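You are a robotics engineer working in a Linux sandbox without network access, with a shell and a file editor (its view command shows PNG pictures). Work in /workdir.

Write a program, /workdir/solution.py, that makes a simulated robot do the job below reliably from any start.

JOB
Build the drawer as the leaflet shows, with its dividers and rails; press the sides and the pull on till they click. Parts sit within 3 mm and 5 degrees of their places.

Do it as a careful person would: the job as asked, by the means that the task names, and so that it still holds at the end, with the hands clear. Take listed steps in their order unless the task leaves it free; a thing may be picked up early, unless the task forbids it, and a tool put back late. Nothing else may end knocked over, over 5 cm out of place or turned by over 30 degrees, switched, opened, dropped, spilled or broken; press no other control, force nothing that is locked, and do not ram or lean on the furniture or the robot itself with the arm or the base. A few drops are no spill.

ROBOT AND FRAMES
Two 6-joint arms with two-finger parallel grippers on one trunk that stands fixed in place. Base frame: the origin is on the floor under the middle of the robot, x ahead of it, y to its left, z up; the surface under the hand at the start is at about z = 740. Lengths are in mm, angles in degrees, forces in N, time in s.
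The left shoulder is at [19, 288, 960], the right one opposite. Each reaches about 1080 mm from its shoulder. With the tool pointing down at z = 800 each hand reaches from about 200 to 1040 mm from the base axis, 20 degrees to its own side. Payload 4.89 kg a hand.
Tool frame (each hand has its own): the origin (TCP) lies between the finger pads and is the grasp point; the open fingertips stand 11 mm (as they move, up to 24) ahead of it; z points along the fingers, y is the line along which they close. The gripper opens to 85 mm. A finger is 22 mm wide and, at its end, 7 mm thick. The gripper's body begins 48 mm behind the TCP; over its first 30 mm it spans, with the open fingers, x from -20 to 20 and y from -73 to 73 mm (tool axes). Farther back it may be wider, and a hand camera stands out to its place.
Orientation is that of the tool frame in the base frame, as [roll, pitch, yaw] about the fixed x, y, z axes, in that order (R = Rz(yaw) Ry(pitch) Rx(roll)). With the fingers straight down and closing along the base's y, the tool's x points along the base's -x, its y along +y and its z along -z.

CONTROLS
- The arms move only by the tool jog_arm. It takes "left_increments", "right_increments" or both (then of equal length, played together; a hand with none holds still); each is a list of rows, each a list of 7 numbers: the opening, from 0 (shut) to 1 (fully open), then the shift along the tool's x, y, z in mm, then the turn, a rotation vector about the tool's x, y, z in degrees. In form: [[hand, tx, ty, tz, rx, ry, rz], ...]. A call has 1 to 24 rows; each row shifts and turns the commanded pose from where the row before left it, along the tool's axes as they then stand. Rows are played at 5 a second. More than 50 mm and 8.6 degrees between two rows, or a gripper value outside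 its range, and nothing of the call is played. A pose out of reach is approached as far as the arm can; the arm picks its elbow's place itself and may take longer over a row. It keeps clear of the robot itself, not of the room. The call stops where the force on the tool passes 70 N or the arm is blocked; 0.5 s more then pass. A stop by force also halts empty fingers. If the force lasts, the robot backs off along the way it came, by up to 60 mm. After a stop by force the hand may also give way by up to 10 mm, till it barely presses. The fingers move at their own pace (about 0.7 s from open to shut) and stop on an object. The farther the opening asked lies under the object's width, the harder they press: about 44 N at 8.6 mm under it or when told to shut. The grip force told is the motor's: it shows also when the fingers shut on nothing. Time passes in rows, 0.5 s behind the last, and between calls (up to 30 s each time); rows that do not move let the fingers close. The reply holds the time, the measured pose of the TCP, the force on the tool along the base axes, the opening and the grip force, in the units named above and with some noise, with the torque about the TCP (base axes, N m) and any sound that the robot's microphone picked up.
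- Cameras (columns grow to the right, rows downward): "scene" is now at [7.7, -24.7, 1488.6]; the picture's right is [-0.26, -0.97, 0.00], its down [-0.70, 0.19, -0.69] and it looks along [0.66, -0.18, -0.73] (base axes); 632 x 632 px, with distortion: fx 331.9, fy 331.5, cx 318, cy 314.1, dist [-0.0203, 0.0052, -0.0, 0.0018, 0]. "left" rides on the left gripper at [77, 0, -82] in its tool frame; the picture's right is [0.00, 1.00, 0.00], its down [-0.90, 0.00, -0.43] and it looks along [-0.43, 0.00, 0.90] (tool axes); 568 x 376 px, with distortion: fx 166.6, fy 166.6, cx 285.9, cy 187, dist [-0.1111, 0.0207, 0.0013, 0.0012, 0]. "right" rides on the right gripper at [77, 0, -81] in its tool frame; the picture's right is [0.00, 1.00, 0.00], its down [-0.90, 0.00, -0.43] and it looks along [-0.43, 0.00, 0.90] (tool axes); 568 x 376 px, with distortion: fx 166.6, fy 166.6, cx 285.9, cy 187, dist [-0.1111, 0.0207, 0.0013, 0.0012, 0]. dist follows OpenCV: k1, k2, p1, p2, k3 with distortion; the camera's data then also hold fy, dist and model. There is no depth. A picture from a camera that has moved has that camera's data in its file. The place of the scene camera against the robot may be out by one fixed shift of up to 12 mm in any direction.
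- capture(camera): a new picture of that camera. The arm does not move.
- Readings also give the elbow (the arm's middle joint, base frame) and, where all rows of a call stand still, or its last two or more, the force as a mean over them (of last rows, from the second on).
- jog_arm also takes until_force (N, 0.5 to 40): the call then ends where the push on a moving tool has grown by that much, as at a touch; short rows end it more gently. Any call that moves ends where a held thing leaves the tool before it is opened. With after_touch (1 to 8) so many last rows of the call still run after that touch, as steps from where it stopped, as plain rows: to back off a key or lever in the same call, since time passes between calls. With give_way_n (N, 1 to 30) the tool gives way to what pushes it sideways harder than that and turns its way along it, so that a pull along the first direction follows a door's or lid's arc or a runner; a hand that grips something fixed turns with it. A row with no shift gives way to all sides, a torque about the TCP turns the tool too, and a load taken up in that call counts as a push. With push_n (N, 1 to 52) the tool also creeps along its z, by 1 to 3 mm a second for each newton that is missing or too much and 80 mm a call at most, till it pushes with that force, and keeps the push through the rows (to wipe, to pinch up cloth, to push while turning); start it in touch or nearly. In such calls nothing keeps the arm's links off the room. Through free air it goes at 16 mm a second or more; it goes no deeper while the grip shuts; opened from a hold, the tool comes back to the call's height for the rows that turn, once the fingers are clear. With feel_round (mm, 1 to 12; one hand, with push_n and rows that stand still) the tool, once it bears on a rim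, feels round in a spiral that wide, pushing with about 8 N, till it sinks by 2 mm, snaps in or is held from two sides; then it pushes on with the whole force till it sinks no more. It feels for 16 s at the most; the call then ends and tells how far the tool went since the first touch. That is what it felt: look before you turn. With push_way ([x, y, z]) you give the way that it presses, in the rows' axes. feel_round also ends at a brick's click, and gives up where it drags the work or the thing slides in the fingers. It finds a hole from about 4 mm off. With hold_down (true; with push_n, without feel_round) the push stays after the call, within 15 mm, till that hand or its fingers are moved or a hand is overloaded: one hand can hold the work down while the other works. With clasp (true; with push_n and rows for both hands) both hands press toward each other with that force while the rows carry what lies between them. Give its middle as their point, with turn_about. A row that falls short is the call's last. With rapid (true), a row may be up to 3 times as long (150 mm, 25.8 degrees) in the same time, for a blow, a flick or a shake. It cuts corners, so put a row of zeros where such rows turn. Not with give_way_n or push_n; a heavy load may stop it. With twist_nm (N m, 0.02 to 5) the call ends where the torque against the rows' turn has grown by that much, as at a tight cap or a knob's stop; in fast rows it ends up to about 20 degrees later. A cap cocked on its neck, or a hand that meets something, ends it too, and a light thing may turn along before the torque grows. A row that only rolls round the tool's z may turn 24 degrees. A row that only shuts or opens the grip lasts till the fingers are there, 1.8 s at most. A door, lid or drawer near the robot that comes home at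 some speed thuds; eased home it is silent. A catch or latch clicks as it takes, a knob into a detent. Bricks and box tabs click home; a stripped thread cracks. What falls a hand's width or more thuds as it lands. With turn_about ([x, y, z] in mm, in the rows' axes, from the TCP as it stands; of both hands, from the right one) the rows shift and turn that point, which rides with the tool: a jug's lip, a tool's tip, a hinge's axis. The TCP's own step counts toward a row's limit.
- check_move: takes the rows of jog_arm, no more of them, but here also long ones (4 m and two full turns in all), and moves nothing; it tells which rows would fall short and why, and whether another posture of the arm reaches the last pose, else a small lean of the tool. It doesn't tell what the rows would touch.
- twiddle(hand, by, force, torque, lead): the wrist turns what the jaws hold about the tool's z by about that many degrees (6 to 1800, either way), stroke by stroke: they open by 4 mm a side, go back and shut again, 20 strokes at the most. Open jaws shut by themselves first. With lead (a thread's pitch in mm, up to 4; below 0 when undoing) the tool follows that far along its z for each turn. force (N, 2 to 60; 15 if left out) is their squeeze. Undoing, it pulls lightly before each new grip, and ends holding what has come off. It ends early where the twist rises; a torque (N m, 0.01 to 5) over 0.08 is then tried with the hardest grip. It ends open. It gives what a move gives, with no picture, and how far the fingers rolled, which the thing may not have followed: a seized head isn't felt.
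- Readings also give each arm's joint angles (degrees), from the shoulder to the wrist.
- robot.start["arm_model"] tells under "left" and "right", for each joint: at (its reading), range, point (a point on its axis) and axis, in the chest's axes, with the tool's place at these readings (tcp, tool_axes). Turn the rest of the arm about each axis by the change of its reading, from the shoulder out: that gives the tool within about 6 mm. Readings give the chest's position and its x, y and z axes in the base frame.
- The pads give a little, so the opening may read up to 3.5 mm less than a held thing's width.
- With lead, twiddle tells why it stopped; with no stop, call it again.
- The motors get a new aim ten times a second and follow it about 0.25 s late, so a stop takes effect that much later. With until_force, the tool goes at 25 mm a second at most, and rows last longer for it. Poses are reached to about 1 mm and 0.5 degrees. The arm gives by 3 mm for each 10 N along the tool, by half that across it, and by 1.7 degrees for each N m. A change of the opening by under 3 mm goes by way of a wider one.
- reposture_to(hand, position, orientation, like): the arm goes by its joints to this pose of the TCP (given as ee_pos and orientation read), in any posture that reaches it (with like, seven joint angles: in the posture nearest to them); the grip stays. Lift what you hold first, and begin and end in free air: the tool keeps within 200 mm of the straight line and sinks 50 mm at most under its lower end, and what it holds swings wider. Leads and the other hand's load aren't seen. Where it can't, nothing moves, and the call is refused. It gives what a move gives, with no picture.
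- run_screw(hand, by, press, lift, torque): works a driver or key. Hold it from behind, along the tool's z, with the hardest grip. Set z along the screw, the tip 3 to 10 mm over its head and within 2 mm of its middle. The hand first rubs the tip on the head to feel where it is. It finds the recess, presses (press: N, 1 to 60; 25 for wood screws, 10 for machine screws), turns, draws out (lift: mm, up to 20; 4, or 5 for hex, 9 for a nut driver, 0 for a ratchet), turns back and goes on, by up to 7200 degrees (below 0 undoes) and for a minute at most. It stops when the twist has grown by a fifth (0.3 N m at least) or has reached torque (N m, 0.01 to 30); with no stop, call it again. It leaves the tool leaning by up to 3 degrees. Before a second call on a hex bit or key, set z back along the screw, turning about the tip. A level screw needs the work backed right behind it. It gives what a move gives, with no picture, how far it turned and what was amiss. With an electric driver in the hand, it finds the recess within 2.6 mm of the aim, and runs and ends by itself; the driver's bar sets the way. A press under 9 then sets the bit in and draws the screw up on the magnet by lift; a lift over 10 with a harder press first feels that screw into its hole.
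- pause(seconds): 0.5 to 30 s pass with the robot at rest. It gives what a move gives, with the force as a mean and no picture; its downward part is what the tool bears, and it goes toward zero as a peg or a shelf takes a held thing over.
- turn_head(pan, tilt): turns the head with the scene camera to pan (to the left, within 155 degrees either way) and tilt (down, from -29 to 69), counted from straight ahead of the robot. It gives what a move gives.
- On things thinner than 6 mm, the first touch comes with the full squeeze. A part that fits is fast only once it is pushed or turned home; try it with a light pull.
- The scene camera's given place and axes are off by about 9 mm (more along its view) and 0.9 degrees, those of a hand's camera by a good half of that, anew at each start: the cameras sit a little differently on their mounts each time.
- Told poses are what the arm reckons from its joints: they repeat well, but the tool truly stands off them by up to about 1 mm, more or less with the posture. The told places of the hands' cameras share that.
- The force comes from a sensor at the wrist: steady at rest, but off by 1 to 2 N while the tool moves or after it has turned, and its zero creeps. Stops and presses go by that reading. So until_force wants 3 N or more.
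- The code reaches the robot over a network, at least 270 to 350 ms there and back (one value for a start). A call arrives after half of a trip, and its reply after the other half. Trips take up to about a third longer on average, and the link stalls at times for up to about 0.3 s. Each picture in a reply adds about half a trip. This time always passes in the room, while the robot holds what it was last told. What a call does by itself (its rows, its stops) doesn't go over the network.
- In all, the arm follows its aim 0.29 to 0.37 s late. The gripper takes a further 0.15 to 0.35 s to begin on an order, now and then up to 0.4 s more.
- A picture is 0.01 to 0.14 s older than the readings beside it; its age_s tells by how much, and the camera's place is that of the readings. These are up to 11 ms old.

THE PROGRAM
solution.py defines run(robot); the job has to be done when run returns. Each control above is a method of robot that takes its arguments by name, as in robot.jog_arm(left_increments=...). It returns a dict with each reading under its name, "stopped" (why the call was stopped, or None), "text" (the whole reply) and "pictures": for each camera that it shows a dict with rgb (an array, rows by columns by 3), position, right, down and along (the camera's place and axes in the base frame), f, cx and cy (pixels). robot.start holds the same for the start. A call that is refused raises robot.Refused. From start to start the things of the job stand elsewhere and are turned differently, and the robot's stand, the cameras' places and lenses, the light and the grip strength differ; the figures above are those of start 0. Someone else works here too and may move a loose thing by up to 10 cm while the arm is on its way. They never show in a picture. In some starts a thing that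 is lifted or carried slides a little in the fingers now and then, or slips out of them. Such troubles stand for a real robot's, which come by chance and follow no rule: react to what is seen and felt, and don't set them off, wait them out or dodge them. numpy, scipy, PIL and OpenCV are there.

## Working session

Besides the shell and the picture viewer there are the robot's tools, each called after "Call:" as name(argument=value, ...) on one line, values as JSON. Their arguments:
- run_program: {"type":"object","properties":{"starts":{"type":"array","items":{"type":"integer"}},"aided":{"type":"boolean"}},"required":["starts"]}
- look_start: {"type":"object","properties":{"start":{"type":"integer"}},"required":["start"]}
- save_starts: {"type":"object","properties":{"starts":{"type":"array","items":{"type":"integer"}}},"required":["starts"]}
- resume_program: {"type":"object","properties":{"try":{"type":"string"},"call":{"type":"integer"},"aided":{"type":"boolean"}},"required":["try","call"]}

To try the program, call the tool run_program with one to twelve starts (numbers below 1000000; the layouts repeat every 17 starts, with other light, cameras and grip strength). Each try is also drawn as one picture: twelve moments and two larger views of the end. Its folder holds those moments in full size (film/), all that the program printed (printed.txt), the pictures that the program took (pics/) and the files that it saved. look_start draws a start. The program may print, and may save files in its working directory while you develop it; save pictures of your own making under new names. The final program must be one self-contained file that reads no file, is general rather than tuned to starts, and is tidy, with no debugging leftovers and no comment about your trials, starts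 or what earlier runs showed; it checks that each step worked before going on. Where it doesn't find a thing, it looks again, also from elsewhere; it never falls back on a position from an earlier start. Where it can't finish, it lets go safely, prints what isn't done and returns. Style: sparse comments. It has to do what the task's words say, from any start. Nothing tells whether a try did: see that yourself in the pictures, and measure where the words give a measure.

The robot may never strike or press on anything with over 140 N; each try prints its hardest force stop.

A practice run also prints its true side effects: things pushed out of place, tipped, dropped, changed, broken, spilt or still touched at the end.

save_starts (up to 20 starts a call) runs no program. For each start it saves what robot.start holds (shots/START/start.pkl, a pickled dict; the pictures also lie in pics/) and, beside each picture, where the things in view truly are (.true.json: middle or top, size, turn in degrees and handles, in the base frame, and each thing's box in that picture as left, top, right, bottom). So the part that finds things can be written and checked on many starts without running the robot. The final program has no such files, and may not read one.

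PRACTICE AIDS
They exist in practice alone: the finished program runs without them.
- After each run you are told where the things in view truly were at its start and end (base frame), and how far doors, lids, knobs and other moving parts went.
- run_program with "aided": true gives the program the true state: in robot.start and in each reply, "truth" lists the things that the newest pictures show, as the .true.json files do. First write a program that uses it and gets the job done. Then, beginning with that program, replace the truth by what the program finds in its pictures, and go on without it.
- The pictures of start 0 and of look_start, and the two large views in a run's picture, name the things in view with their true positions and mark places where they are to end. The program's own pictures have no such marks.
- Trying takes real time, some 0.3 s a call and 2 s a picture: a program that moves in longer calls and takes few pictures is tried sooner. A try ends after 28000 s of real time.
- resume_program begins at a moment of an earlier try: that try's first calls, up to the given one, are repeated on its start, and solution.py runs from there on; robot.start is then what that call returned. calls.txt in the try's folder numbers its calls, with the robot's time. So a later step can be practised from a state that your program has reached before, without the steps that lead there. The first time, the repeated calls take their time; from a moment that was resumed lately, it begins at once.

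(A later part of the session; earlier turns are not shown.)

```bash
cd /workdir; ls; ls dev dev/src; wc -l dev/src/*; cat dev/mk.sh
```

```text
__pycache__
dev
pics
runs
shots
solution.py
start0
view
dev:
cal0.py
cam.py
chaos.py
e1.py
e2.py
ed.py
ex1.py
ex2.py
ld.py
lg.sh
lg2.sh
lib0.py
m1.py
mk.sh
resume.py
src
src_015
src_016
src_020
st.py
t1.py
t10.py
t11.py
t12.py
t13.py
t14.py
t15.py
t16.py
t17.py
t2.py
t3.py
t4.py
t5.py
t6.py
t7.py
t8.py
t9.py
trace.py
v0.py

dev/src:
00_head.py
10_vision.py
15_parts.py
17_stray.py
20_arm.py
30_plan.py
40_job.py
90_dev.py
   78 dev/src/00_head.py
  273 dev/src/10_vision.py
  192 dev/src/15_parts.py
  162 dev/src/17_stray.py
  225 dev/src/20_arm.py
  190 dev/src/30_plan.py
  483 dev/src/40_job.py
   89 dev/src/90_dev.py
 1692 total
cd /workdir
if [ "$1" = final ]; then cat dev/src/[0-8]*.py > solution.py; else
cat dev/src/[0-8]*.py > solution.py
python3 - <<'X'
import os
s=open('dev/src/90_dev.py').read()
inc=open('dev/trace.py').read()+(open('dev/patch.py').read() if os.path.exists('dev/patch.py') else '')
open('solution.py','a').write(s.replace('#INCLUDE\n',inc))
X
fi
python3 -m py_compile solution.py && wc -l solution.py
```

```bash
cd /workdir; cat dev/src/00_head* dev/src/10_vision*
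```

```text
"""Builds the drawer of the leaflet: sides, back, dividers, front, rails, pull."""
import collections
import functools
import itertools
import re
from dataclasses import dataclass

import cv2
import numpy as np
from scipy.spatial.distance import cdist
from scipy.spatial.transform import Rotation

TABLE = 740.0
UP = np.array([0.0, 0.0, 1.0])
DOWN = np.diag([-1.0, 1.0, -1.0])
LEVEL = (10, 10, 0, 0, 0, 3)
UPRIGHT = (4, 4, 0, 0, 0, 1.5)
STANDING = (4, 4, 0, 3, 0, 1.5)
LYING = (4, 0, 4, 0, 1.5, 0)
ANYHOW = (6, 3, 3, 4, 2, 2)
STIRS = (1.2, 1.6, 2.0, 2.5, 1.6, 3.0)
STEEP = np.cos(np.radians(50))
SWAY = (0.4, 0.4, 0.6, 0.06, 0.06, 0.06)


class Trouble(Exception):
    pass


def turn(degrees):
    return Rotation.from_rotvec(np.array(degrees, float), degrees=True).as_matrix()


def turn_of(matrix):
    return Rotation.from_matrix(matrix).as_rotvec(degrees=True)


def wrap(degrees):
    return (degrees + 180.0) % 360.0 - 180.0


def unit(v):
    return v / np.linalg.norm(v, axis=-1, keepdims=True)


def without(things, thing):
    return [other for other in things if other is not thing]


class Pose:
    def __init__(self, p=(0, 0, 0), R=np.eye(3)):
        self.p, self.R = np.array(p, float), R

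    @staticmethod
    def flat(x, y, z, yaw):
        return Pose((x, y, z), turn((0, 0, yaw)))

    def __mul__(self, other):
        return Pose(self(other.p), self.R @ other.R)

    def __call__(self, points):
        return np.asarray(points, float) @ self.R.T + self.p

    def inv(self):
        return Pose(-self.p @ self.R, self.R.T)

    def shifted(self, by):
        return Pose(self.p + by, self.R)

    def raised(self, by):
        return self.shifted(UP * by)

    def toward(self, other, share):
        return Pose(self.p + share * (other.p - self.p), self.R @ turn(share * turn_of(self.R.T @ other.R)))

    @property
    def yaw(self):
        return float(np.degrees(np.arctan2(self.R[1, 0], self.R[0, 0])))


class Frame:
    """A pose that a fit may adjust, given in its parent: the room (None), a frame, or one of a view's two hands."""
    LOOKING, HOLDING = "hand", "holder"

    def __init__(self, local, parent=None):
        self.local, self.parent = local, parent

    def chain(self, view=None):
        parent = getattr(view, self.parent) if isinstance(self.parent, str) else self.parent
        links = parent.chain(view) if parent else []
        return links + [(self, links[-1][1] * self.local if links else self.local)]

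    def seen(self, view=None):
        return self.chain(view)[-1][1]

    @property
    def pose(self):
        return self.seen()


class Shape:
    """Solid boxes, boxes cut out of them and flat marks, each as (x0, x1, y0, y1, z0, z1).

    The origin is the middle of the top face of the first box, x runs along its length."""

    def __init__(self, solids, cuts=(), marks=()):
        self.boxes = np.sort(np.array(solids, float).reshape(-1, 3, 2))
        self.size, self.middle = np.diff(self.boxes[0]).ravel(), self.boxes[0].mean(1)
        cuts = np.sort(np.array(cuts, float).reshape(-1, 3, 2))
        marks = np.sort(np.array(marks, float).reshape(-1, 3, 2))
        samples = []
        for box in [*self.boxes, *cuts, *marks]:
            for axis in range(3):
                length = box[axis, 1] - box[axis, 0]
                if length < 3:
                    continue
                margin = min(3.0, length * 0.4)
                spots = np.linspace(box[axis, 0] + margin, box[axis, 1] - margin, int(np.clip(length / 4, 3, 40)))
                i, j = (axis + 1) % 3, (axis + 2) % 3
                for a, b in itertools.product(set(box[i]), set(box[j])):
                    rows = np.zeros((len(spots), 4, 3))
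                    rows[:, 0, axis], rows[:, 0, i], rows[:, 0, j] = spots, a, b
                    rows[:, 1, axis] = min(2.0, length * 0.2)
                    rows[:, 2, i], rows[:, 3, j] = box[i].sum() - 2 * a, box[j].sum() - 2 * b
                    samples.append(rows)
        samples = np.concatenate(samples)
        filled = lambda p: within(p, self.boxes) & ~within(p, cuts)
        a, b = (0.05 * np.sign(samples[:, k]) for k in (2, 3))
        quarters = sum(filled(samples[:, 0] + s * a + t * b).astype(int) for s in (1, -1) for t in (1, -1))
        samples = samples[(quarters % 2 == 1) | ~a.any(1) | ~b.any(1)]
        self.points, self.tangents, self.faces = samples[:, 0], samples[:, 1], samples[:, 2:]

    def face(self, roll):
        """The frame of the long face that is turned so far from the top, with the box's width and height below it."""
        width, height = self.size[[2, 1] if roll % 180 else [1, 2]]
        return Pose(self.middle, turn((roll, 0, 0))) * Pose((0, 0, height / 2)), width, height


def within(points, boxes, margin=0.0):
    p = points[:, None]
    return ((p > boxes[..., 0] - margin) & (p < boxes[..., 1] + margin)).all(2).any(1)


def hidden(points, eye, things, view):
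    """Tells for each point whether one of the things lies between it and the eye."""
    result = np.zeros(len(points), bool)
    for thing in things:
        back = thing.seen(view).inv()
        start = back(eye)
        rays = back(points) - start
        rays[np.abs(rays) < 1e-9] = 1e-9
        cuts = (thing.shape.boxes + [0.15, -0.15] - start[:, None]) / rays[:, None, :, None]
        enter, leave = cuts.min(3).max(2), cuts.max(3).min(2)
        result |= ((enter < leave) & (enter < 1) & (leave > 0)).any(1)
    return result


def sample(image, uv, method=cv2.INTER_LINEAR):
    flat = uv.reshape(-1, 2).astype("f4")
    padded = np.resize(flat, (-(-len(flat) // 1024) or 1, 1024, 2))
    values = cv2.remap(image, padded, None, method, borderMode=cv2.BORDER_REPLICATE)
    return values.reshape(-1, *image.shape[2:])[:len(flat)].reshape(uv.shape[:-1] + image.shape[2:])


def doubled(image):
    gx, gy = (cv2.Sobel(image, cv2.CV_32F, *order, scale=0.125) for order in ((1, 0), (0, 1)))
    xx, yy, xy = (cv2.transform(a * b, np.ones((1, 3))) for a, b in ((gx, gx), (gy, gy), (gx, gy)))
    return np.stack([xx - yy, 2 * xy], -1) / (cv2.dilate(xx + yy, np.ones((3, 3))) + 0.002)[..., None]


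class View:
    def __init__(self, picture, arm=None):
        told = told_pose(picture)
        self.hand = self.holder = Frame(told * arm.mount.inv() if arm else told)
        self.tool = self.hand.local
        self.camera = arm.camera if arm else self.hand
        self.gap = arm.gap if arm else None
        self.focus = np.array([picture["f"], picture["fy"]])
        self.centre = np.array([picture["cx"], picture["cy"]])
        self.dist = picture["dist"]
        self.screens = []
        self.rgb = cv2.GaussianBlur(picture["rgb"].astype("f4"), (0, 0), 0.6)
        self.log = np.log(self.rgb + 25)

    @property
    def pose(self):
        return self.camera.seen(self)

    def grain(self):
        """The picture's edges as double-angle vectors."""
        return cv2.GaussianBlur(doubled(self.log), (0, 0), 0.9)

    def project(self, points):
        c = self.pose.inv()(points)
        depth = np.maximum(c[..., 2], 0.4 * np.linalg.norm(c, axis=-1) + 1e-6)
        x, y = c[..., 0] / depth, c[..., 1] / depth
        k1, k2, p1, p2, k3 = self.dist
        r = x * x + y * y
        s = 1 + r * (k1 + r * (k2 + r * k3))
        bent = np.stack([x * s + 2 * p1 * x * y + p2 * (r + 2 * x * x),
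                         y * s + p1 * (r + 2 * y * y) + 2 * p2 * x * y], -1)
        return np.where((depth > c[..., 2])[..., None], -99.0, bent * self.focus + self.centre)

    def shows(self, uv):
        height, width = self.rgb.shape[:2]
        u, v = uv[..., 0], uv[..., 1]
        inside = (u > 3) & (u < width - 4) & (v > 3) & (v < height - 4)
        if self.gap is None:
            return inside
        off, low = np.abs(u - self.centre[0]), v - self.centre[1] - 10
        fingers = (low > 0) & (off < 0.75 * self.gap + 32 + 1.45 * low)
        between = (off < 0.74 * self.gap - 8) & (low < 98)
        return inside & (between | ~fingers)

    def colours(self, points, things=()):
        uv = self.project(points)
        return sample(self.rgb, uv[self.shows(uv) & ~hidden(points, self.pose.p, things, self)])

    def outline(self, thing, things):
        """The thing's edge points that this view can tell apart, with their pixels and normals."""
        pose, shape, eye = thing.seen(self), thing.shape, self.pose.p
        points, tangents = pose(shape.points), shape.tangents @ pose.R.T
        uv = self.project(points)
        along = self.project(points + tangents) - uv
        normals = unit(along[:, ::-1] * [1, -1] + 1e-9)
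        keep = self.shows(uv) & (np.linalg.norm(along, axis=1) > 0.25)
        for face, other in ((0, 1), (1, 0)):
            across = shape.faces[:, face] @ pose.R.T
            width = np.abs(((self.project(points + across / 20) - uv) * normals).sum(1)) * 20
            facing = ((shape.faces[:, other] @ pose.R.T) * (eye - points)).sum(1) < 0
            keep &= ~(facing & (width < 2.0))
        keep[keep] = ~hidden(points[keep], eye, {thing, *things, *self.screens}, self)
        return points[keep], uv[keep], along[keep], normals[keep]

    def edges(self, uv, along, normals, reach):
        """Offset (pixels) and clearness of the likeliest edge across each point."""
        steps = np.arange(-np.ceil(reach) - 1, np.ceil(reach) + 1.1, 0.5)
        line = uv[:, None] + steps[:, None] * normals[:, None]
        profile = sum(sample(self.rgb, line + k * along[:, None], cv2.INTER_CUBIC) for k in (-1, 0, 1)) / 3
        slope = np.linalg.norm(profile[:, 2:] - profile[:, :-2], axis=2)
        before, peak, after = slope[:, :-2], slope[:, 1:-1], slope[:, 2:]
        offsets = steps[2:-2] + 0.25 * (before - after) / np.minimum(before - 2 * peak + after, -1e-6)
        noise = 3.0 + 0.03 * profile[:, 2:-2].mean(2) + 0.2 * slope.max(1, keepdims=True)
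        clear = np.where((peak >= before) & (peak > after), peak ** 2 / (peak ** 2 + noise ** 2), 0.0)
        best = np.arange(len(uv)), np.argmax(clear / (1 + (1.5 * offsets / reach) ** 2), 1)
        return np.clip(offsets[best], -9, 9), clear[best]


def told_pose(picture):
    axes = np.stack([picture[name] for name in ("right", "down", "along")], 1)
    return Pose(picture["position"], Rotation.from_matrix(axes).as_matrix())


def fit(views, things, free, others=(), reaches=(3.0, 2.0, 1.5, 1.0), priors=None):
    """Adjusts the free frames ({frame: six spreads in mm and degrees}) till the things' edges meet the pictures'."""
    frames = list(free)
    priors = {frame: (priors or {}).get(frame, frame.local) for frame in frames}
    stiffness = np.concatenate([1 / np.maximum(free[frame], 1e-3) ** 2 for frame in frames])
    for reach in reaches:
        found = []
        for view, thing in itertools.product(views, things):
            points, uv, along, normals = view.outline(thing, [*things, *others])
            if len(points):
                offsets, clear = view.edges(uv, along, normals, reach)
                found.append((view, thing, thing.seen(view).inv()(points), uv + offsets[:, None] * normals, normals, clear))
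        for _ in range(3):
            drift = [priors[frame].inv() * frame.local for frame in frames]
            matrix = np.diag(stiffness)
            vector = -stiffness * np.concatenate([np.r_[d.p, turn_of(d.R)] for d in drift])
            for view, thing, local, edge, normals, clear in found:
                points = thing.seen(view)(local)
                moved = view.project(points[:, None] + np.vstack([np.zeros(3), 0.1 * np.eye(3)]))
                across = ((moved - edge[:, None]) * normals[:, None]).sum(2)
                miss, slope = across[:, 0], (across[:, 1:] - across[:, :1]) / 0.1
                rows = np.zeros((len(points), 6 * len(frames)))
                for sign, links in ((1, thing.chain(view)), (-1, view.camera.chain(view))):
                    for frame, pose in links:
                        if frame in free:
                            k = 6 * frames.index(frame)
                            rows[:, k:k + 3] += sign * slope @ pose.R
                            rows[:, k + 3:k + 6] += sign * np.radians(np.cross(points - pose.p, slope)) @ pose.R
                weight = clear / (1 + (2.0 * miss / reach) ** 2) ** 2
                matrix += rows.T @ (rows * weight[:, None])
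                vector -= rows.T @ (weight * miss)
            for frame, step in zip(frames, np.linalg.solve(matrix, vector).reshape(-1, 6)):
                frame.local = frame.local * Pose(step[:3], turn(step[3:]))


def agreement(views, thing, others=(), reach=1.5):
    """For each visible edge point of the thing, how well the pictures bear it out (0 to 1)."""
    scores = [np.zeros(0)]
    for view in views:
        points, uv, along, normals = view.outline(thing, others)
        if len(points):
            offsets, clear = view.edges(uv, along, normals, reach)
            scores.append(clear * np.exp(-1.75 * (offsets / reach) ** 2))
    return np.concatenate(scores)


def support(views, thing, others=(), reach=1.5):
    scores = agreement(views, thing, others, reach)
    return scores.sum() / (len(scores) + 10)


def overall(views, things, others=()):
    scores = np.concatenate([agreement(views, thing, [*things, *others]) for thing in things])
    return scores.sum() / (len(scores) + 10)


def edge_field(views, frame, xs, ys):
    """The edges that the views show on a plane, as double-angle vectors averaged over the views."""
    coarse = frame(np.stack([*np.meshgrid(xs[::4], ys[::4]), np.zeros((len(ys[::4]), len(xs[::4])))], -1))
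    index = np.stack(np.meshgrid(np.arange(len(xs)), np.arange(len(ys))), -1).astype("f4") / 4
    spread = lambda values: cv2.remap(values.astype("f4"), index, None, cv2.INTER_LINEAR, borderMode=cv2.BORDER_REPLICATE)
    field, total = 0.0, 0.0
    for view in views:
        uv = view.project(coarse)
        shown = cv2.erode(view.shows(uv).astype("u1"), np.ones((3, 3)))
        weight = spread(shown * np.maximum(unit(view.pose.p - coarse)[..., 2], 0) ** 3)
        flat = cv2.remap(view.log, spread(uv), None, cv2.INTER_CUBIC)
        field = field + weight * (doubled(flat) @ (1, 1j))
        total = total + weight
    return field / (total + 0.15 * total.max() + 1e-6)


def outlines(views, area, half, z, size, count, cell=2.0):
    """Poses of level rectangles of this size at height z that the views agree on, best first."""
    xs, ys = (np.arange(-h, h + 1, cell) for h in half)
    frame = Pose((*area.p[:2], z), area.R)
    field = edge_field(views, frame, xs, ys)
    best, best_yaw = np.full(field.shape, -1.0), np.zeros(field.shape)
    radius = int(np.hypot(size[0], size[1]) / 2 / cell) + 2
    x, y = np.meshgrid(*[np.arange(-radius, radius + 1, dtype="f4") * cell] * 2)
    for yaw in np.linspace(0, np.pi, int(1.6 * radius), endpoint=False):
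        a = np.abs(x * np.cos(yaw) + y * np.sin(yaw)) - size[0] / 2
        b = np.abs(y * np.cos(yaw) - x * np.sin(yaw)) - size[1] / 2
        flanks, ends = np.maximum(1 - np.abs(b) / cell, 0) * (a < 0), np.maximum(1 - np.abs(a) / cell, 0) * (b < 0)
        kernel = 0.25 * ends / ends.sum() - 0.75 * flanks / flanks.sum()
        score = cv2.filter2D((field * np.exp(-2j * yaw)).real.astype("f4"), -1, kernel.astype("f4"),
                             borderType=cv2.BORDER_CONSTANT)
        best_yaw[score > best] = yaw
        best = np.maximum(best, score)
    poses, grid = [], np.stack([*np.meshgrid(xs, ys), np.zeros(field.shape)], -1)
    for _ in range(count):
        row, column = np.unravel_index(best.argmax(), best.shape)
        local = Pose.flat(xs[column], ys[row], 0, np.degrees(best_yaw[row, column]))
        poses.append(frame * local)
        near = np.abs(local.inv()(grid))
        best[(near[..., 0] < 0.15 * size[0]) & (near[..., 1] < 6 + 0.15 * size[1])] = -1
    return poses
```

```bash
cd /workdir; cat dev/src/15_parts* dev/src/17_stray*
```

```text
def slab(length, width, height):
    return -length / 2, length / 2, -width / 2, width / 2, -height, 0


def around(x, half_x, y, half_y, z0, z1):
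    return x - half_x, x + half_x, y - half_y, y + half_y, z0, z1


def row(xs, y=0.0, z=0.0):
    return np.array([(x, y, z) for x in xs], float)


def side_shape(inward):
    grooves = ((112.7, 13.0), (32.8, 9.0), (-51.2, 9.0), (-112.2, 5.0))
    ribs = [around(x + s * (width + 3) / 2, 1.5, inward * 9.8, 2.8, -75, -0.3) for x, width in grooves for s in (1, -1)]
    return Shape([slab(250, 14, 75), *ribs], marks=[around(-87.6, 15.3, 0, 6, 0, 0)])


def front_shape():
    brackets = [box for s in (1, -1) for box in (
        (s * 105.5, s * 120.3, 21.0, 24.6, -119.3, -44), (s * 85, s * 105.5, 9, 10.7, -109.5, -44),
        (s * 105.5, s * 108.5, 9, 21.0, -109.5, -44), around(s * 100, 8.6, 13.8, 4.8, -37.3, -19.7))]
    return Shape([slab(300, 18, 134), *brackets], [around(x, 5.6, 13.8, 4.8, -34, -19.7) for x in (-100, 100)])


@dataclass(eq=False)
class Kind:
    """patches: points, each set with its colour against the bottom's grey (brightness, redness, blueness).
    mark: how far from the middle the first edge across the top lies. slack: how far off centre it may be held."""
    name: str
    shape: Shape
    patches: list
    mark: float = 0.0
    slack: float = 0.0
    either_way: bool = False
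    flat: bool = False

    @property
    def tops(self):
        return [TABLE + self.shape.size[2] + floor for floor in ((0,) if self.flat else (RACK_FLOOR, 0))]


RACK_FLOOR = 9.0
MIDDLE = row((-60, -25, 0, 25, 60))
STEEL, BLUE = (0.58, 0, 0.04), (0.62, -0.18, 0.13)
BENCH = Kind("table", Shape([slab(1200, 680, 25)]), [])
TABLE_HALF = BENCH.shape.size[:2] / 2
ON_TABLE = np.array([[(-560, 560), (-70, 300), (-10, 300)]])
BOTTOM = Kind("bottom", Shape([slab(270, 250, 16), *(around(x, 2, y, 8, 0, 12) for x in (-128, 128) for y in (-88, 70))]),
              [], flat=True)
LABEL = np.concatenate([row(range(-30, 31, 10), y) for y in (-110, -104, -98)])
LEFT = Kind("left side", side_shape(-1), [(MIDDLE, STEEL), (row((-97, -78)), (0.38, 1.0, 0.05))], 60, 20)
RIGHT = Kind("right side", side_shape(1), [(MIDDLE, STEEL), (row((-97, -78)), (0.62, -0.31, 0.41))], 60, 20)
BACK = Kind("back", Shape([slab(241, 12, 100)], [around(x, 5.5, -3, 3, -14, 0) for x in (-100, 100)]),
            [(MIDDLE, (1.27, 0, 0))], 120.5, 40)
CROSS = Kind("cross divider", Shape([slab(241, 8, 60)], [around(x, 4.5, 0, 4, -30, 0) for x in (-40, 40)]),
             [(MIDDLE, (0.81, 0.24, -0.37))], 120.5, 70, either_way=True)
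LONG = Kind("long divider", Shape([slab(228, 8, 60)], [around(x, 4.5, 0, 4, -60, -30) for x in (-42, 42)]),
            [(MIDDLE, (1.05, 0.08, -0.17))], 114, 70, either_way=True)
FRONT = Kind("front", front_shape(), [(MIDDLE, (0.97, 0.07, -0.09))], 108, 20)
RAIL = Kind("rail", Shape([slab(237, 10, 18)]),
            [(MIDDLE, (0.73, 0, 0)), (MIDDLE + (0, 16, -18), BLUE), (MIDDLE + (0, -16, -18), BLUE)], 118.5, 50,
            either_way=True, flat=True)
PULL = Kind("pull", Shape([slab(120, 46, 19)], [around(0, 60, y, 9.6, -19, -2.5) for y in (-11, 11)]),
            [(row((-40, 0, 40)), (0.2, 0.05, 0))], 60, 0, flat=True)
HAND = Kind("hand", Shape([around(0, 45, 0, 45, -300, -80), around(0, 20, 0, 66, -88, -40), around(0, 19, 0, 42, -40, -15),
                           around(0, 12, 0, 26, -15, 24), around(83, 17, 0, 17, -114, -80)]), [])
PARTS = FRONT, BACK, LEFT, RIGHT, CROSS, LONG, PULL, RAIL
HALF_TURN = Pose.flat(0, 0, 0, 180)


@dataclass(eq=False)
class Step:
    """place: from the middle of the bottom's top, y toward the back. entries: heights above it where the part may catch."""
    kind: Kind
    place: Pose
    entries: tuple
    clicks: bool = False

    @property
    def places(self):
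        return [self.place, self.place * HALF_TURN] if self.kind.either_way else [self.place]


LEAFLET = [
    Step(LEFT, Pose.flat(-128, 0, 75, 90), (12,), True),
    Step(RIGHT, Pose.flat(128, 0, 75, 90), (12,), True),
    Step(BACK, Pose.flat(0, 112.7, 100, 0), (75,)),
    Step(CROSS, Pose.flat(0, 32.8, 60, 0), (75,)),
    Step(CROSS, Pose.flat(0, -51.2, 60, 0), (75,)),
    Step(LONG, Pose.flat(-40, -9.2, 60, 90), (100, 60, 30)),
    Step(LONG, Pose.flat(40, -9.2, 60, 90), (100, 60, 30)),
    Step(FRONT, Pose.flat(0, -135, 119.3, 0), (89, 73)),
    Step(RAIL, Pose.flat(-100, -6.5, 104, 90), (33, 14)),
    Step(RAIL, Pose.flat(100, -6.5, 104, 90), (33, 14)),
    Step(PULL, Pose.flat(0, -146.2, 121.8, 0), (16.5,), True),
]


class Thing(Frame):
    def __init__(self, kind, local, parent=None, freedom=None):
        super().__init__(local, parent)
        self.kind, self.shape, self.lost = kind, kind.shape, False
        self.freedom = freedom or (UPRIGHT if kind.flat else STANDING)


def uppermost(thing):
    return max((0, 90, 180, 270), key=lambda roll: (thing.pose.R @ turn((roll, 0, 0)))[2, 2])


def likeness(views, thing, others, grey, patches=None):
    """How well the thing's colours suit its kind, from 0 to 1."""
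    scores = []
    for points, (bright, red, blue) in patches or thing.kind.patches:
        seen = np.concatenate([view.colours(thing.seen(view)(points), [thing, *others]) for view in views])
        if not len(seen):
            scores.append(0.5)
            continue
        colour = np.median(seen, 0) + 4
        r, g, b = np.log(colour / grey)
        light = g - np.log(bright)
        hue, wanted = np.array([r - g, b - g]), np.array([red, blue])
        wanted = wanted * np.clip(hue @ wanted / (wanted @ wanted + 0.02), 1, 1.8)
        miss = np.linalg.norm(hue - wanted) / (0.09 + 0.18 * np.linalg.norm(wanted) + 2.5 / colour[1])
        scores.append(np.exp(-0.5 * (miss ** 2 + max(light / 0.5, -light / 1.4) ** 2)))
    return min(scores)


def greenness(views, pose):
    """How green the spot is where a bottom at this pose would bear its label."""
    values = [0.0]
    for view in views:
        label, plain = view.colours(pose(LABEL)), view.colours(pose(MIDDLE))
        if len(label) and len(plain):
            r, g, b = np.log((label + 10) / (np.median(plain, 0) + 10)).T
            values.append(np.percentile(np.minimum(g - r, g - b), 70))
    return np.percentile(values, 70) if len(views) > 1 else values[-1]


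def misfit(shape, one, two):
    """How far the ends of a shape's box lie apart at two poses."""
    ends = np.concatenate([row((-0.5, 0.5), 0, z) for z in (0, -0.5)]) * shape.size
    return np.linalg.norm(one(ends) - two(ends), axis=1).max()


def overlap(thing, others, margin=1.0):
    """Tells whether the thing's footprint runs into another's."""
    for a, b in [pair for other in others for pair in ((thing, other), (other, thing))]:
        points = (b.pose.inv() * a.pose)(a.shape.points)
        if (np.abs(points[:, :2]) < b.shape.size[:2] / 2 - margin).all(1).any():
            return True
    return False


def refit(thing, views, others, shifts=(0, 6, -6, 12, -12)):
    """Fits a loose thing anew, starting from these shifts across it."""
    before, fits = thing.local, []
    for shift in shifts:
        thing.local = before.shifted(shift * np.cross(UP, before.R[:, 0]))
        fit(views, [thing], {thing: thing.freedom}, others, reaches=(4, 2.5, 1.5, 1))
        fits.append((support(views, thing, others) - 0.004 * abs(shift), thing.local))
    thing.local = max(fits, key=lambda pair: pair[0])[1]


def match(kind, pose, views, known, grey):
    """A thing of this kind fitted near the pose, whichever way round suits, and how well it suits."""
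    ways = [Thing(kind, way) for way in (pose, pose * HALF_TURN)]
    if kind.either_way or kind is PULL:
        # The pull looks alike both ways round: the way that clips on is found by trying.
        ways = [max(ways, key=lambda thing: thing.pose.R[:, 1] @ pose.p)]
    ways = [thing for thing in ways if not overlap(thing, known) and likeness(views, thing, known, grey) > 0.15]
    for thing in ways:
        fit(views, [thing], {thing: thing.freedom}, known, reaches=(2.0, 1.2))
    if not ways:
        return 0.0, None
    thing = max(ways, key=lambda thing: (agreement(views, thing, known) - 0.3).sum())
    return support(views, thing, known) * likeness(views, thing, known, grey) ** 0.3, thing


def find(kind, count, views, area, half, known, grey):
    """The upright things of this kind that the views show in the area, apart from the known ones."""
    rivals = [other for other in without(PARTS, kind) if other.tops == kind.tops]
    found = [match(kind, pose, views, known, grey)
             for z in kind.tops for pose in outlines(views, area, half, z, kind.shape.size, 6 + 2 * count)]
    things = []
    for score, thing in sorted(found, key=lambda pair: -pair[0]):
        if score > 0.33 and len(things) < count and not overlap(thing, things):
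            if all(match(rival, thing.pose, views, known, grey)[0] < score for rival in rivals):
                things.append(thing)
    return things


def strokes(view, things):
    """The straight edges in a picture that none of the things accounts for, each as the rays to its two ends."""
    grey = np.clip((view.log.mean(2) - 3.2) * 104, 0, 255).astype("u1")
    ends = cv2.createLineSegmentDetector(scale=1.0, quant=1.2).detect(grey)[0].reshape(-1, 2, 2).astype(float)
    ends = ends[(np.linalg.norm(ends[:, 1] - ends[:, 0], axis=1) > 12) & view.shows(ends.mean(1))]
    known = np.zeros(grey.shape, "u1")
    for thing in things:
        for u, v in view.outline(thing, things)[1].round().astype(int):
            cv2.circle(known, (u, v), 2, 1, -1)
    ends = ends[sample(known, np.linspace(ends[:, 0], ends[:, 1], 12), cv2.INTER_NEAREST).mean(0) < 0.7]
    lens = np.array([[view.focus[0], 0, view.centre[0]], [0, view.focus[1], view.centre[1]], [0, 0, 1]])
    flat = cv2.undistortPointsIter(ends.reshape(-1, 1, 2), lens, np.array(view.dist), None, None, (cv2.TERM_CRITERIA_COUNT, 30, 0))
    return unit(np.insert(flat.reshape(-1, 2, 2), 2, 1.0, axis=2)) @ view.pose.R.T


def traced_in(view, points, tangents):
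    """How clearly the view shows an edge running along each tangent (-1 to 1), and where it can tell."""
    uv = view.project(points)
    t = unit(view.project(points + tangents) - uv + 1e-9)
    grain, shown = sample(view.grain, uv), view.shows(uv)
    return shown * (grain[..., 0] * (t[..., 1] ** 2 - t[..., 0] ** 2) - 2 * grain[..., 1] * t[..., 0] * t[..., 1]), shown


def lines(views, things, area, half, count):
    """The clearest straight edges above an area of the table, each as its middle and its direction."""
    found, rays = [], [strokes(view, things) for view in views]
    for (one, a), (two, b) in itertools.combinations(zip(views, rays), 2):
        base = two.pose.p - one.pose.p
        planes = [unit(np.cross(r[:, 0], r[:, 1])) for r in (a, b)]
        i, j = np.nonzero(np.abs(planes[0] @ planes[1].T) < 0.985)
        first, second, a, b = planes[0][i], planes[1][j], a[i], b[j]
        way = unit(np.cross(first, second))
        depth_a = (second @ base)[:, None] / (a * second[:, None]).sum(2)
        depth_b = -(first @ base)[:, None] / (b * first[:, None]).sum(2)
        a, b = one.pose.p + a * depth_a[..., None], two.pose.p + b * depth_b[..., None]
        spans = np.sort([(ends * way[:, None]).sum(2) for ends in (a, b)])
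        low, high = spans[..., 0].max(0), spans[..., 1].min(0)
        middle = a[:, 0] + way * ((low + high) / 2 - (a[:, 0] * way).sum(1))[:, None]
        keep = (np.minimum(depth_a, depth_b).min(1) > 80) & (high - low > 20) & (np.abs(way[:, 2]) < 0.6)
        keep &= within(area.inv()(middle), np.reshape(around(0, half[0], 0, half[1], -4, 200), (1, 3, 2)))
        found.append(np.stack([middle, way], 1)[keep])
    found = np.concatenate(found)
    points = found[:, :1] + found[:, 1:] * np.linspace(-50, 50, 11)[:, None]
    scores = sum(traced_in(view, points, found[:, 1:])[0] for view in views).mean(1)
    best = []
    while len(best) < count and scores.max(initial=0) > 0:
        middle, way = found[scores.argmax()]
        best.append((middle, way))
        gap = found[:, 0] - middle
        scores[(np.linalg.norm(np.cross(gap, way), axis=1) < 4) & (np.abs(gap @ way) < 120) & (np.abs(found[:, 1] @ way) > 0.997)] = 0
    return best


def screen(views, size, middles, axes):
    """A quick rating of many poses of a plain box: edges along its outline and none across its broad face."""
    box = Shape([slab(*size)])
    local, tangents, faces = box.points[::5] - box.middle, box.tangents[::5], box.faces[::5]
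    face = np.array([(x, 0, z) for x in np.linspace(-0.4, 0.4, 6) for z in (-0.25, 0.0, 0.25)]) * size
    place = lambda vectors: np.einsum("nij,mj->nmi", axes, vectors, optimize=True)
    points, ways, inside = place(local) + middles[:, None], place(tangents), place(face) + middles[:, None]
    total = weight = across = 0.0
    for view in views:
        eye = np.einsum("nij,ni->nj", axes, view.pose.p - middles)[:, None] - local
        facing = ((eye[:, :, None] * faces).sum(3) < 0).any(2)
        clear, shown = traced_in(view, points, ways)
        total, weight = total + (clear * facing).sum(1), weight + (shown * facing).sum(1)
        across = across + np.linalg.norm(sample(view.grain, view.project(inside)), axis=2).mean(1) / len(views)
    return total / (weight + 20) - 0.3 * across * (size[2] > 30)


def boxes_on(views, size, edges, count):
    """Likely poses of a box with one of its long edges on one of these lines, best first."""
    middles, axes = [], []
    rolls = np.array([turn((roll, 0, 0)) for roll in range(0, 360, 8)])
    for (middle, way), side in itertools.product(edges, (0.5, -0.5)):
        across = unit(np.cross(UP, way))
        axes.append(np.stack([way, across, np.cross(way, across)], 1) @ rolls)
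        middles.append(middle + axes[-1] @ (0, side * size[1], -size[2] / 2))
    middles, axes = np.concatenate(middles), np.concatenate(axes)
    keep = middles[:, 2] - np.abs(axes[:, 2, 1:]) @ size[1:] / 2 > TABLE - 6
    for shifts, kept in (((-0.3, 0, 0.3), 300), (np.arange(-0.24, 0.25, 0.02), count)):
        middles, axes = middles[keep], axes[keep]
        scores = np.array([screen(views, size, middles + axes[..., 0] * shift * size[0], axes) for shift in shifts])
        middles = middles + axes[..., 0] * np.array(shifts)[scores.argmax(0), None] * size[0]
        keep = np.argsort(-scores.max(0))[:300]
    poses = []
    for pose in (Pose(middles[k], axes[k]) for k in keep):
        if len(poses) < count and not any(np.linalg.norm(pose.p - other.p) < 7 for other in poses):
            poses.append(pose)
    return [pose * Pose((0, 0, size[2] / 2)) for pose in poses]


def skin(size):
    """Points just off the long faces of a box."""
    across = [(s * 0.52, z) for s in (1, -1) for z in (-0.3, 0, 0.3)] + [(0, 0.52), (0, -0.52)]
    across = across if size[2] > size[1] else [pair[::-1] for pair in across]
    return np.array([(x, y, z - 0.5) for x in np.linspace(-0.42, 0.42, 9) for y, z in across]) * size


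def rating(views, thing, known, grey, guesses):
    """How well the views bear a thing out, less for lying far from the first guess; nothing where it cannot be."""
    points = thing.pose(thing.shape.points)
    inside = max(within(other.pose.inv()(points), other.shape.boxes[:1], 1).mean() for other in known)
    drift = np.linalg.norm((thing.pose.p - guesses[0].p)[:2]) if guesses else 0
    possible = points[:, 2].min() > TABLE - 4 and inside < 0.2
    colour = likeness(views, thing, known, grey, [(skin(thing.shape.size), thing.kind.patches[0][1])])
    return possible * support(views, thing, known) * colour ** 0.3 - drift / 3000


def which_way(thing, views, known, grey, guesses):
    """The thing as it is, turned over or end for end: whichever suits its details and its last pose."""
    def merit(way):
        alike = np.sign(way.pose.R[:, 0] @ guesses[0].R[:, 0]) if guesses else 0
        return (agreement(views, way, known) - 0.3).sum() + 8 * way.pose.R[2, 2] + 20 * alike + 60 * likeness(views, way, known, grey)

    middle = Pose(thing.shape.middle)
    ways = [Thing(thing.kind, thing.pose * middle * Pose(R=turn(half_turn)) * middle.inv(), freedom=thing.freedom)
            for half_turn in np.eye(4, 3) * 180]
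    for way in ways:
        fit(views, [way], {way: way.freedom}, known, (2, 1.2))
    return max(ways, key=merit)


def stray(kind, views, area, half, known, grey, guesses=()):
    """The thing of this kind that the views show in the area, however it lies. The first guess is its last pose."""
    size, found = kind.shape.size, []
    poses = [*guesses, *boxes_on(views, size, lines(views, known, area, half, 100), 24)]
    poses += [pose for z in kind.tops for pose in outlines(views, area, half, z, size, 4)]
    box, body = Shape([slab(*size)]), [(skin(size), kind.patches[0][1])]
    rate = lambda thing: rating(views, thing, known, grey, guesses)
    for pose in poses:
        thing = Thing(kind, pose)
        thing.shape = box
        if likeness(views, thing, known, grey, body) > 0.05:
            fit(views, [thing], {thing: ANYHOW}, known, (3, 2, 1.2))
            found.append((rate(thing), thing.local))
    best = [which_way(Thing(kind, pose, freedom=ANYHOW), views, known, grey, guesses)
            for _, pose in sorted(found, key=lambda pair: -pair[0])[:3]]
    thing = max(best, key=rate, default=None)
    return thing if thing and rate(thing) > 0.35 else None


def settled(thing, views, known):
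    """The same thing lying level on the table, with the same face up."""
    face = uppermost(thing)
    top, _, height = thing.shape.face(face)
    level = Pose.flat(*thing.pose(thing.shape.middle)[:2], TABLE + height, thing.pose.yaw)
    thing = Thing(thing.kind, level * top.inv(), freedom=LYING if face % 180 else None)
    fit(views, [thing], {thing: thing.freedom}, known, (2, 1.2))
    return thing


def seek(kind, views, area, half, known, grey, guesses=()):
    """The likeliest thing of this kind in the area, or None; resting level goes before leaning."""
    options = [(0.06, thing) for thing in find(kind, 1, views, area, half, known, grey)]
    thing = stray(kind, views, area, half, known, grey, guesses)
    if thing:
        options += [(0.0, thing), (0.04, settled(thing, views, known))]
    _, thing = max(options, key=lambda pair: pair[0] + rating(views, pair[1], known, grey, guesses), default=(0, None))
    return thing and which_way(thing, views, known, grey, guesses)
```

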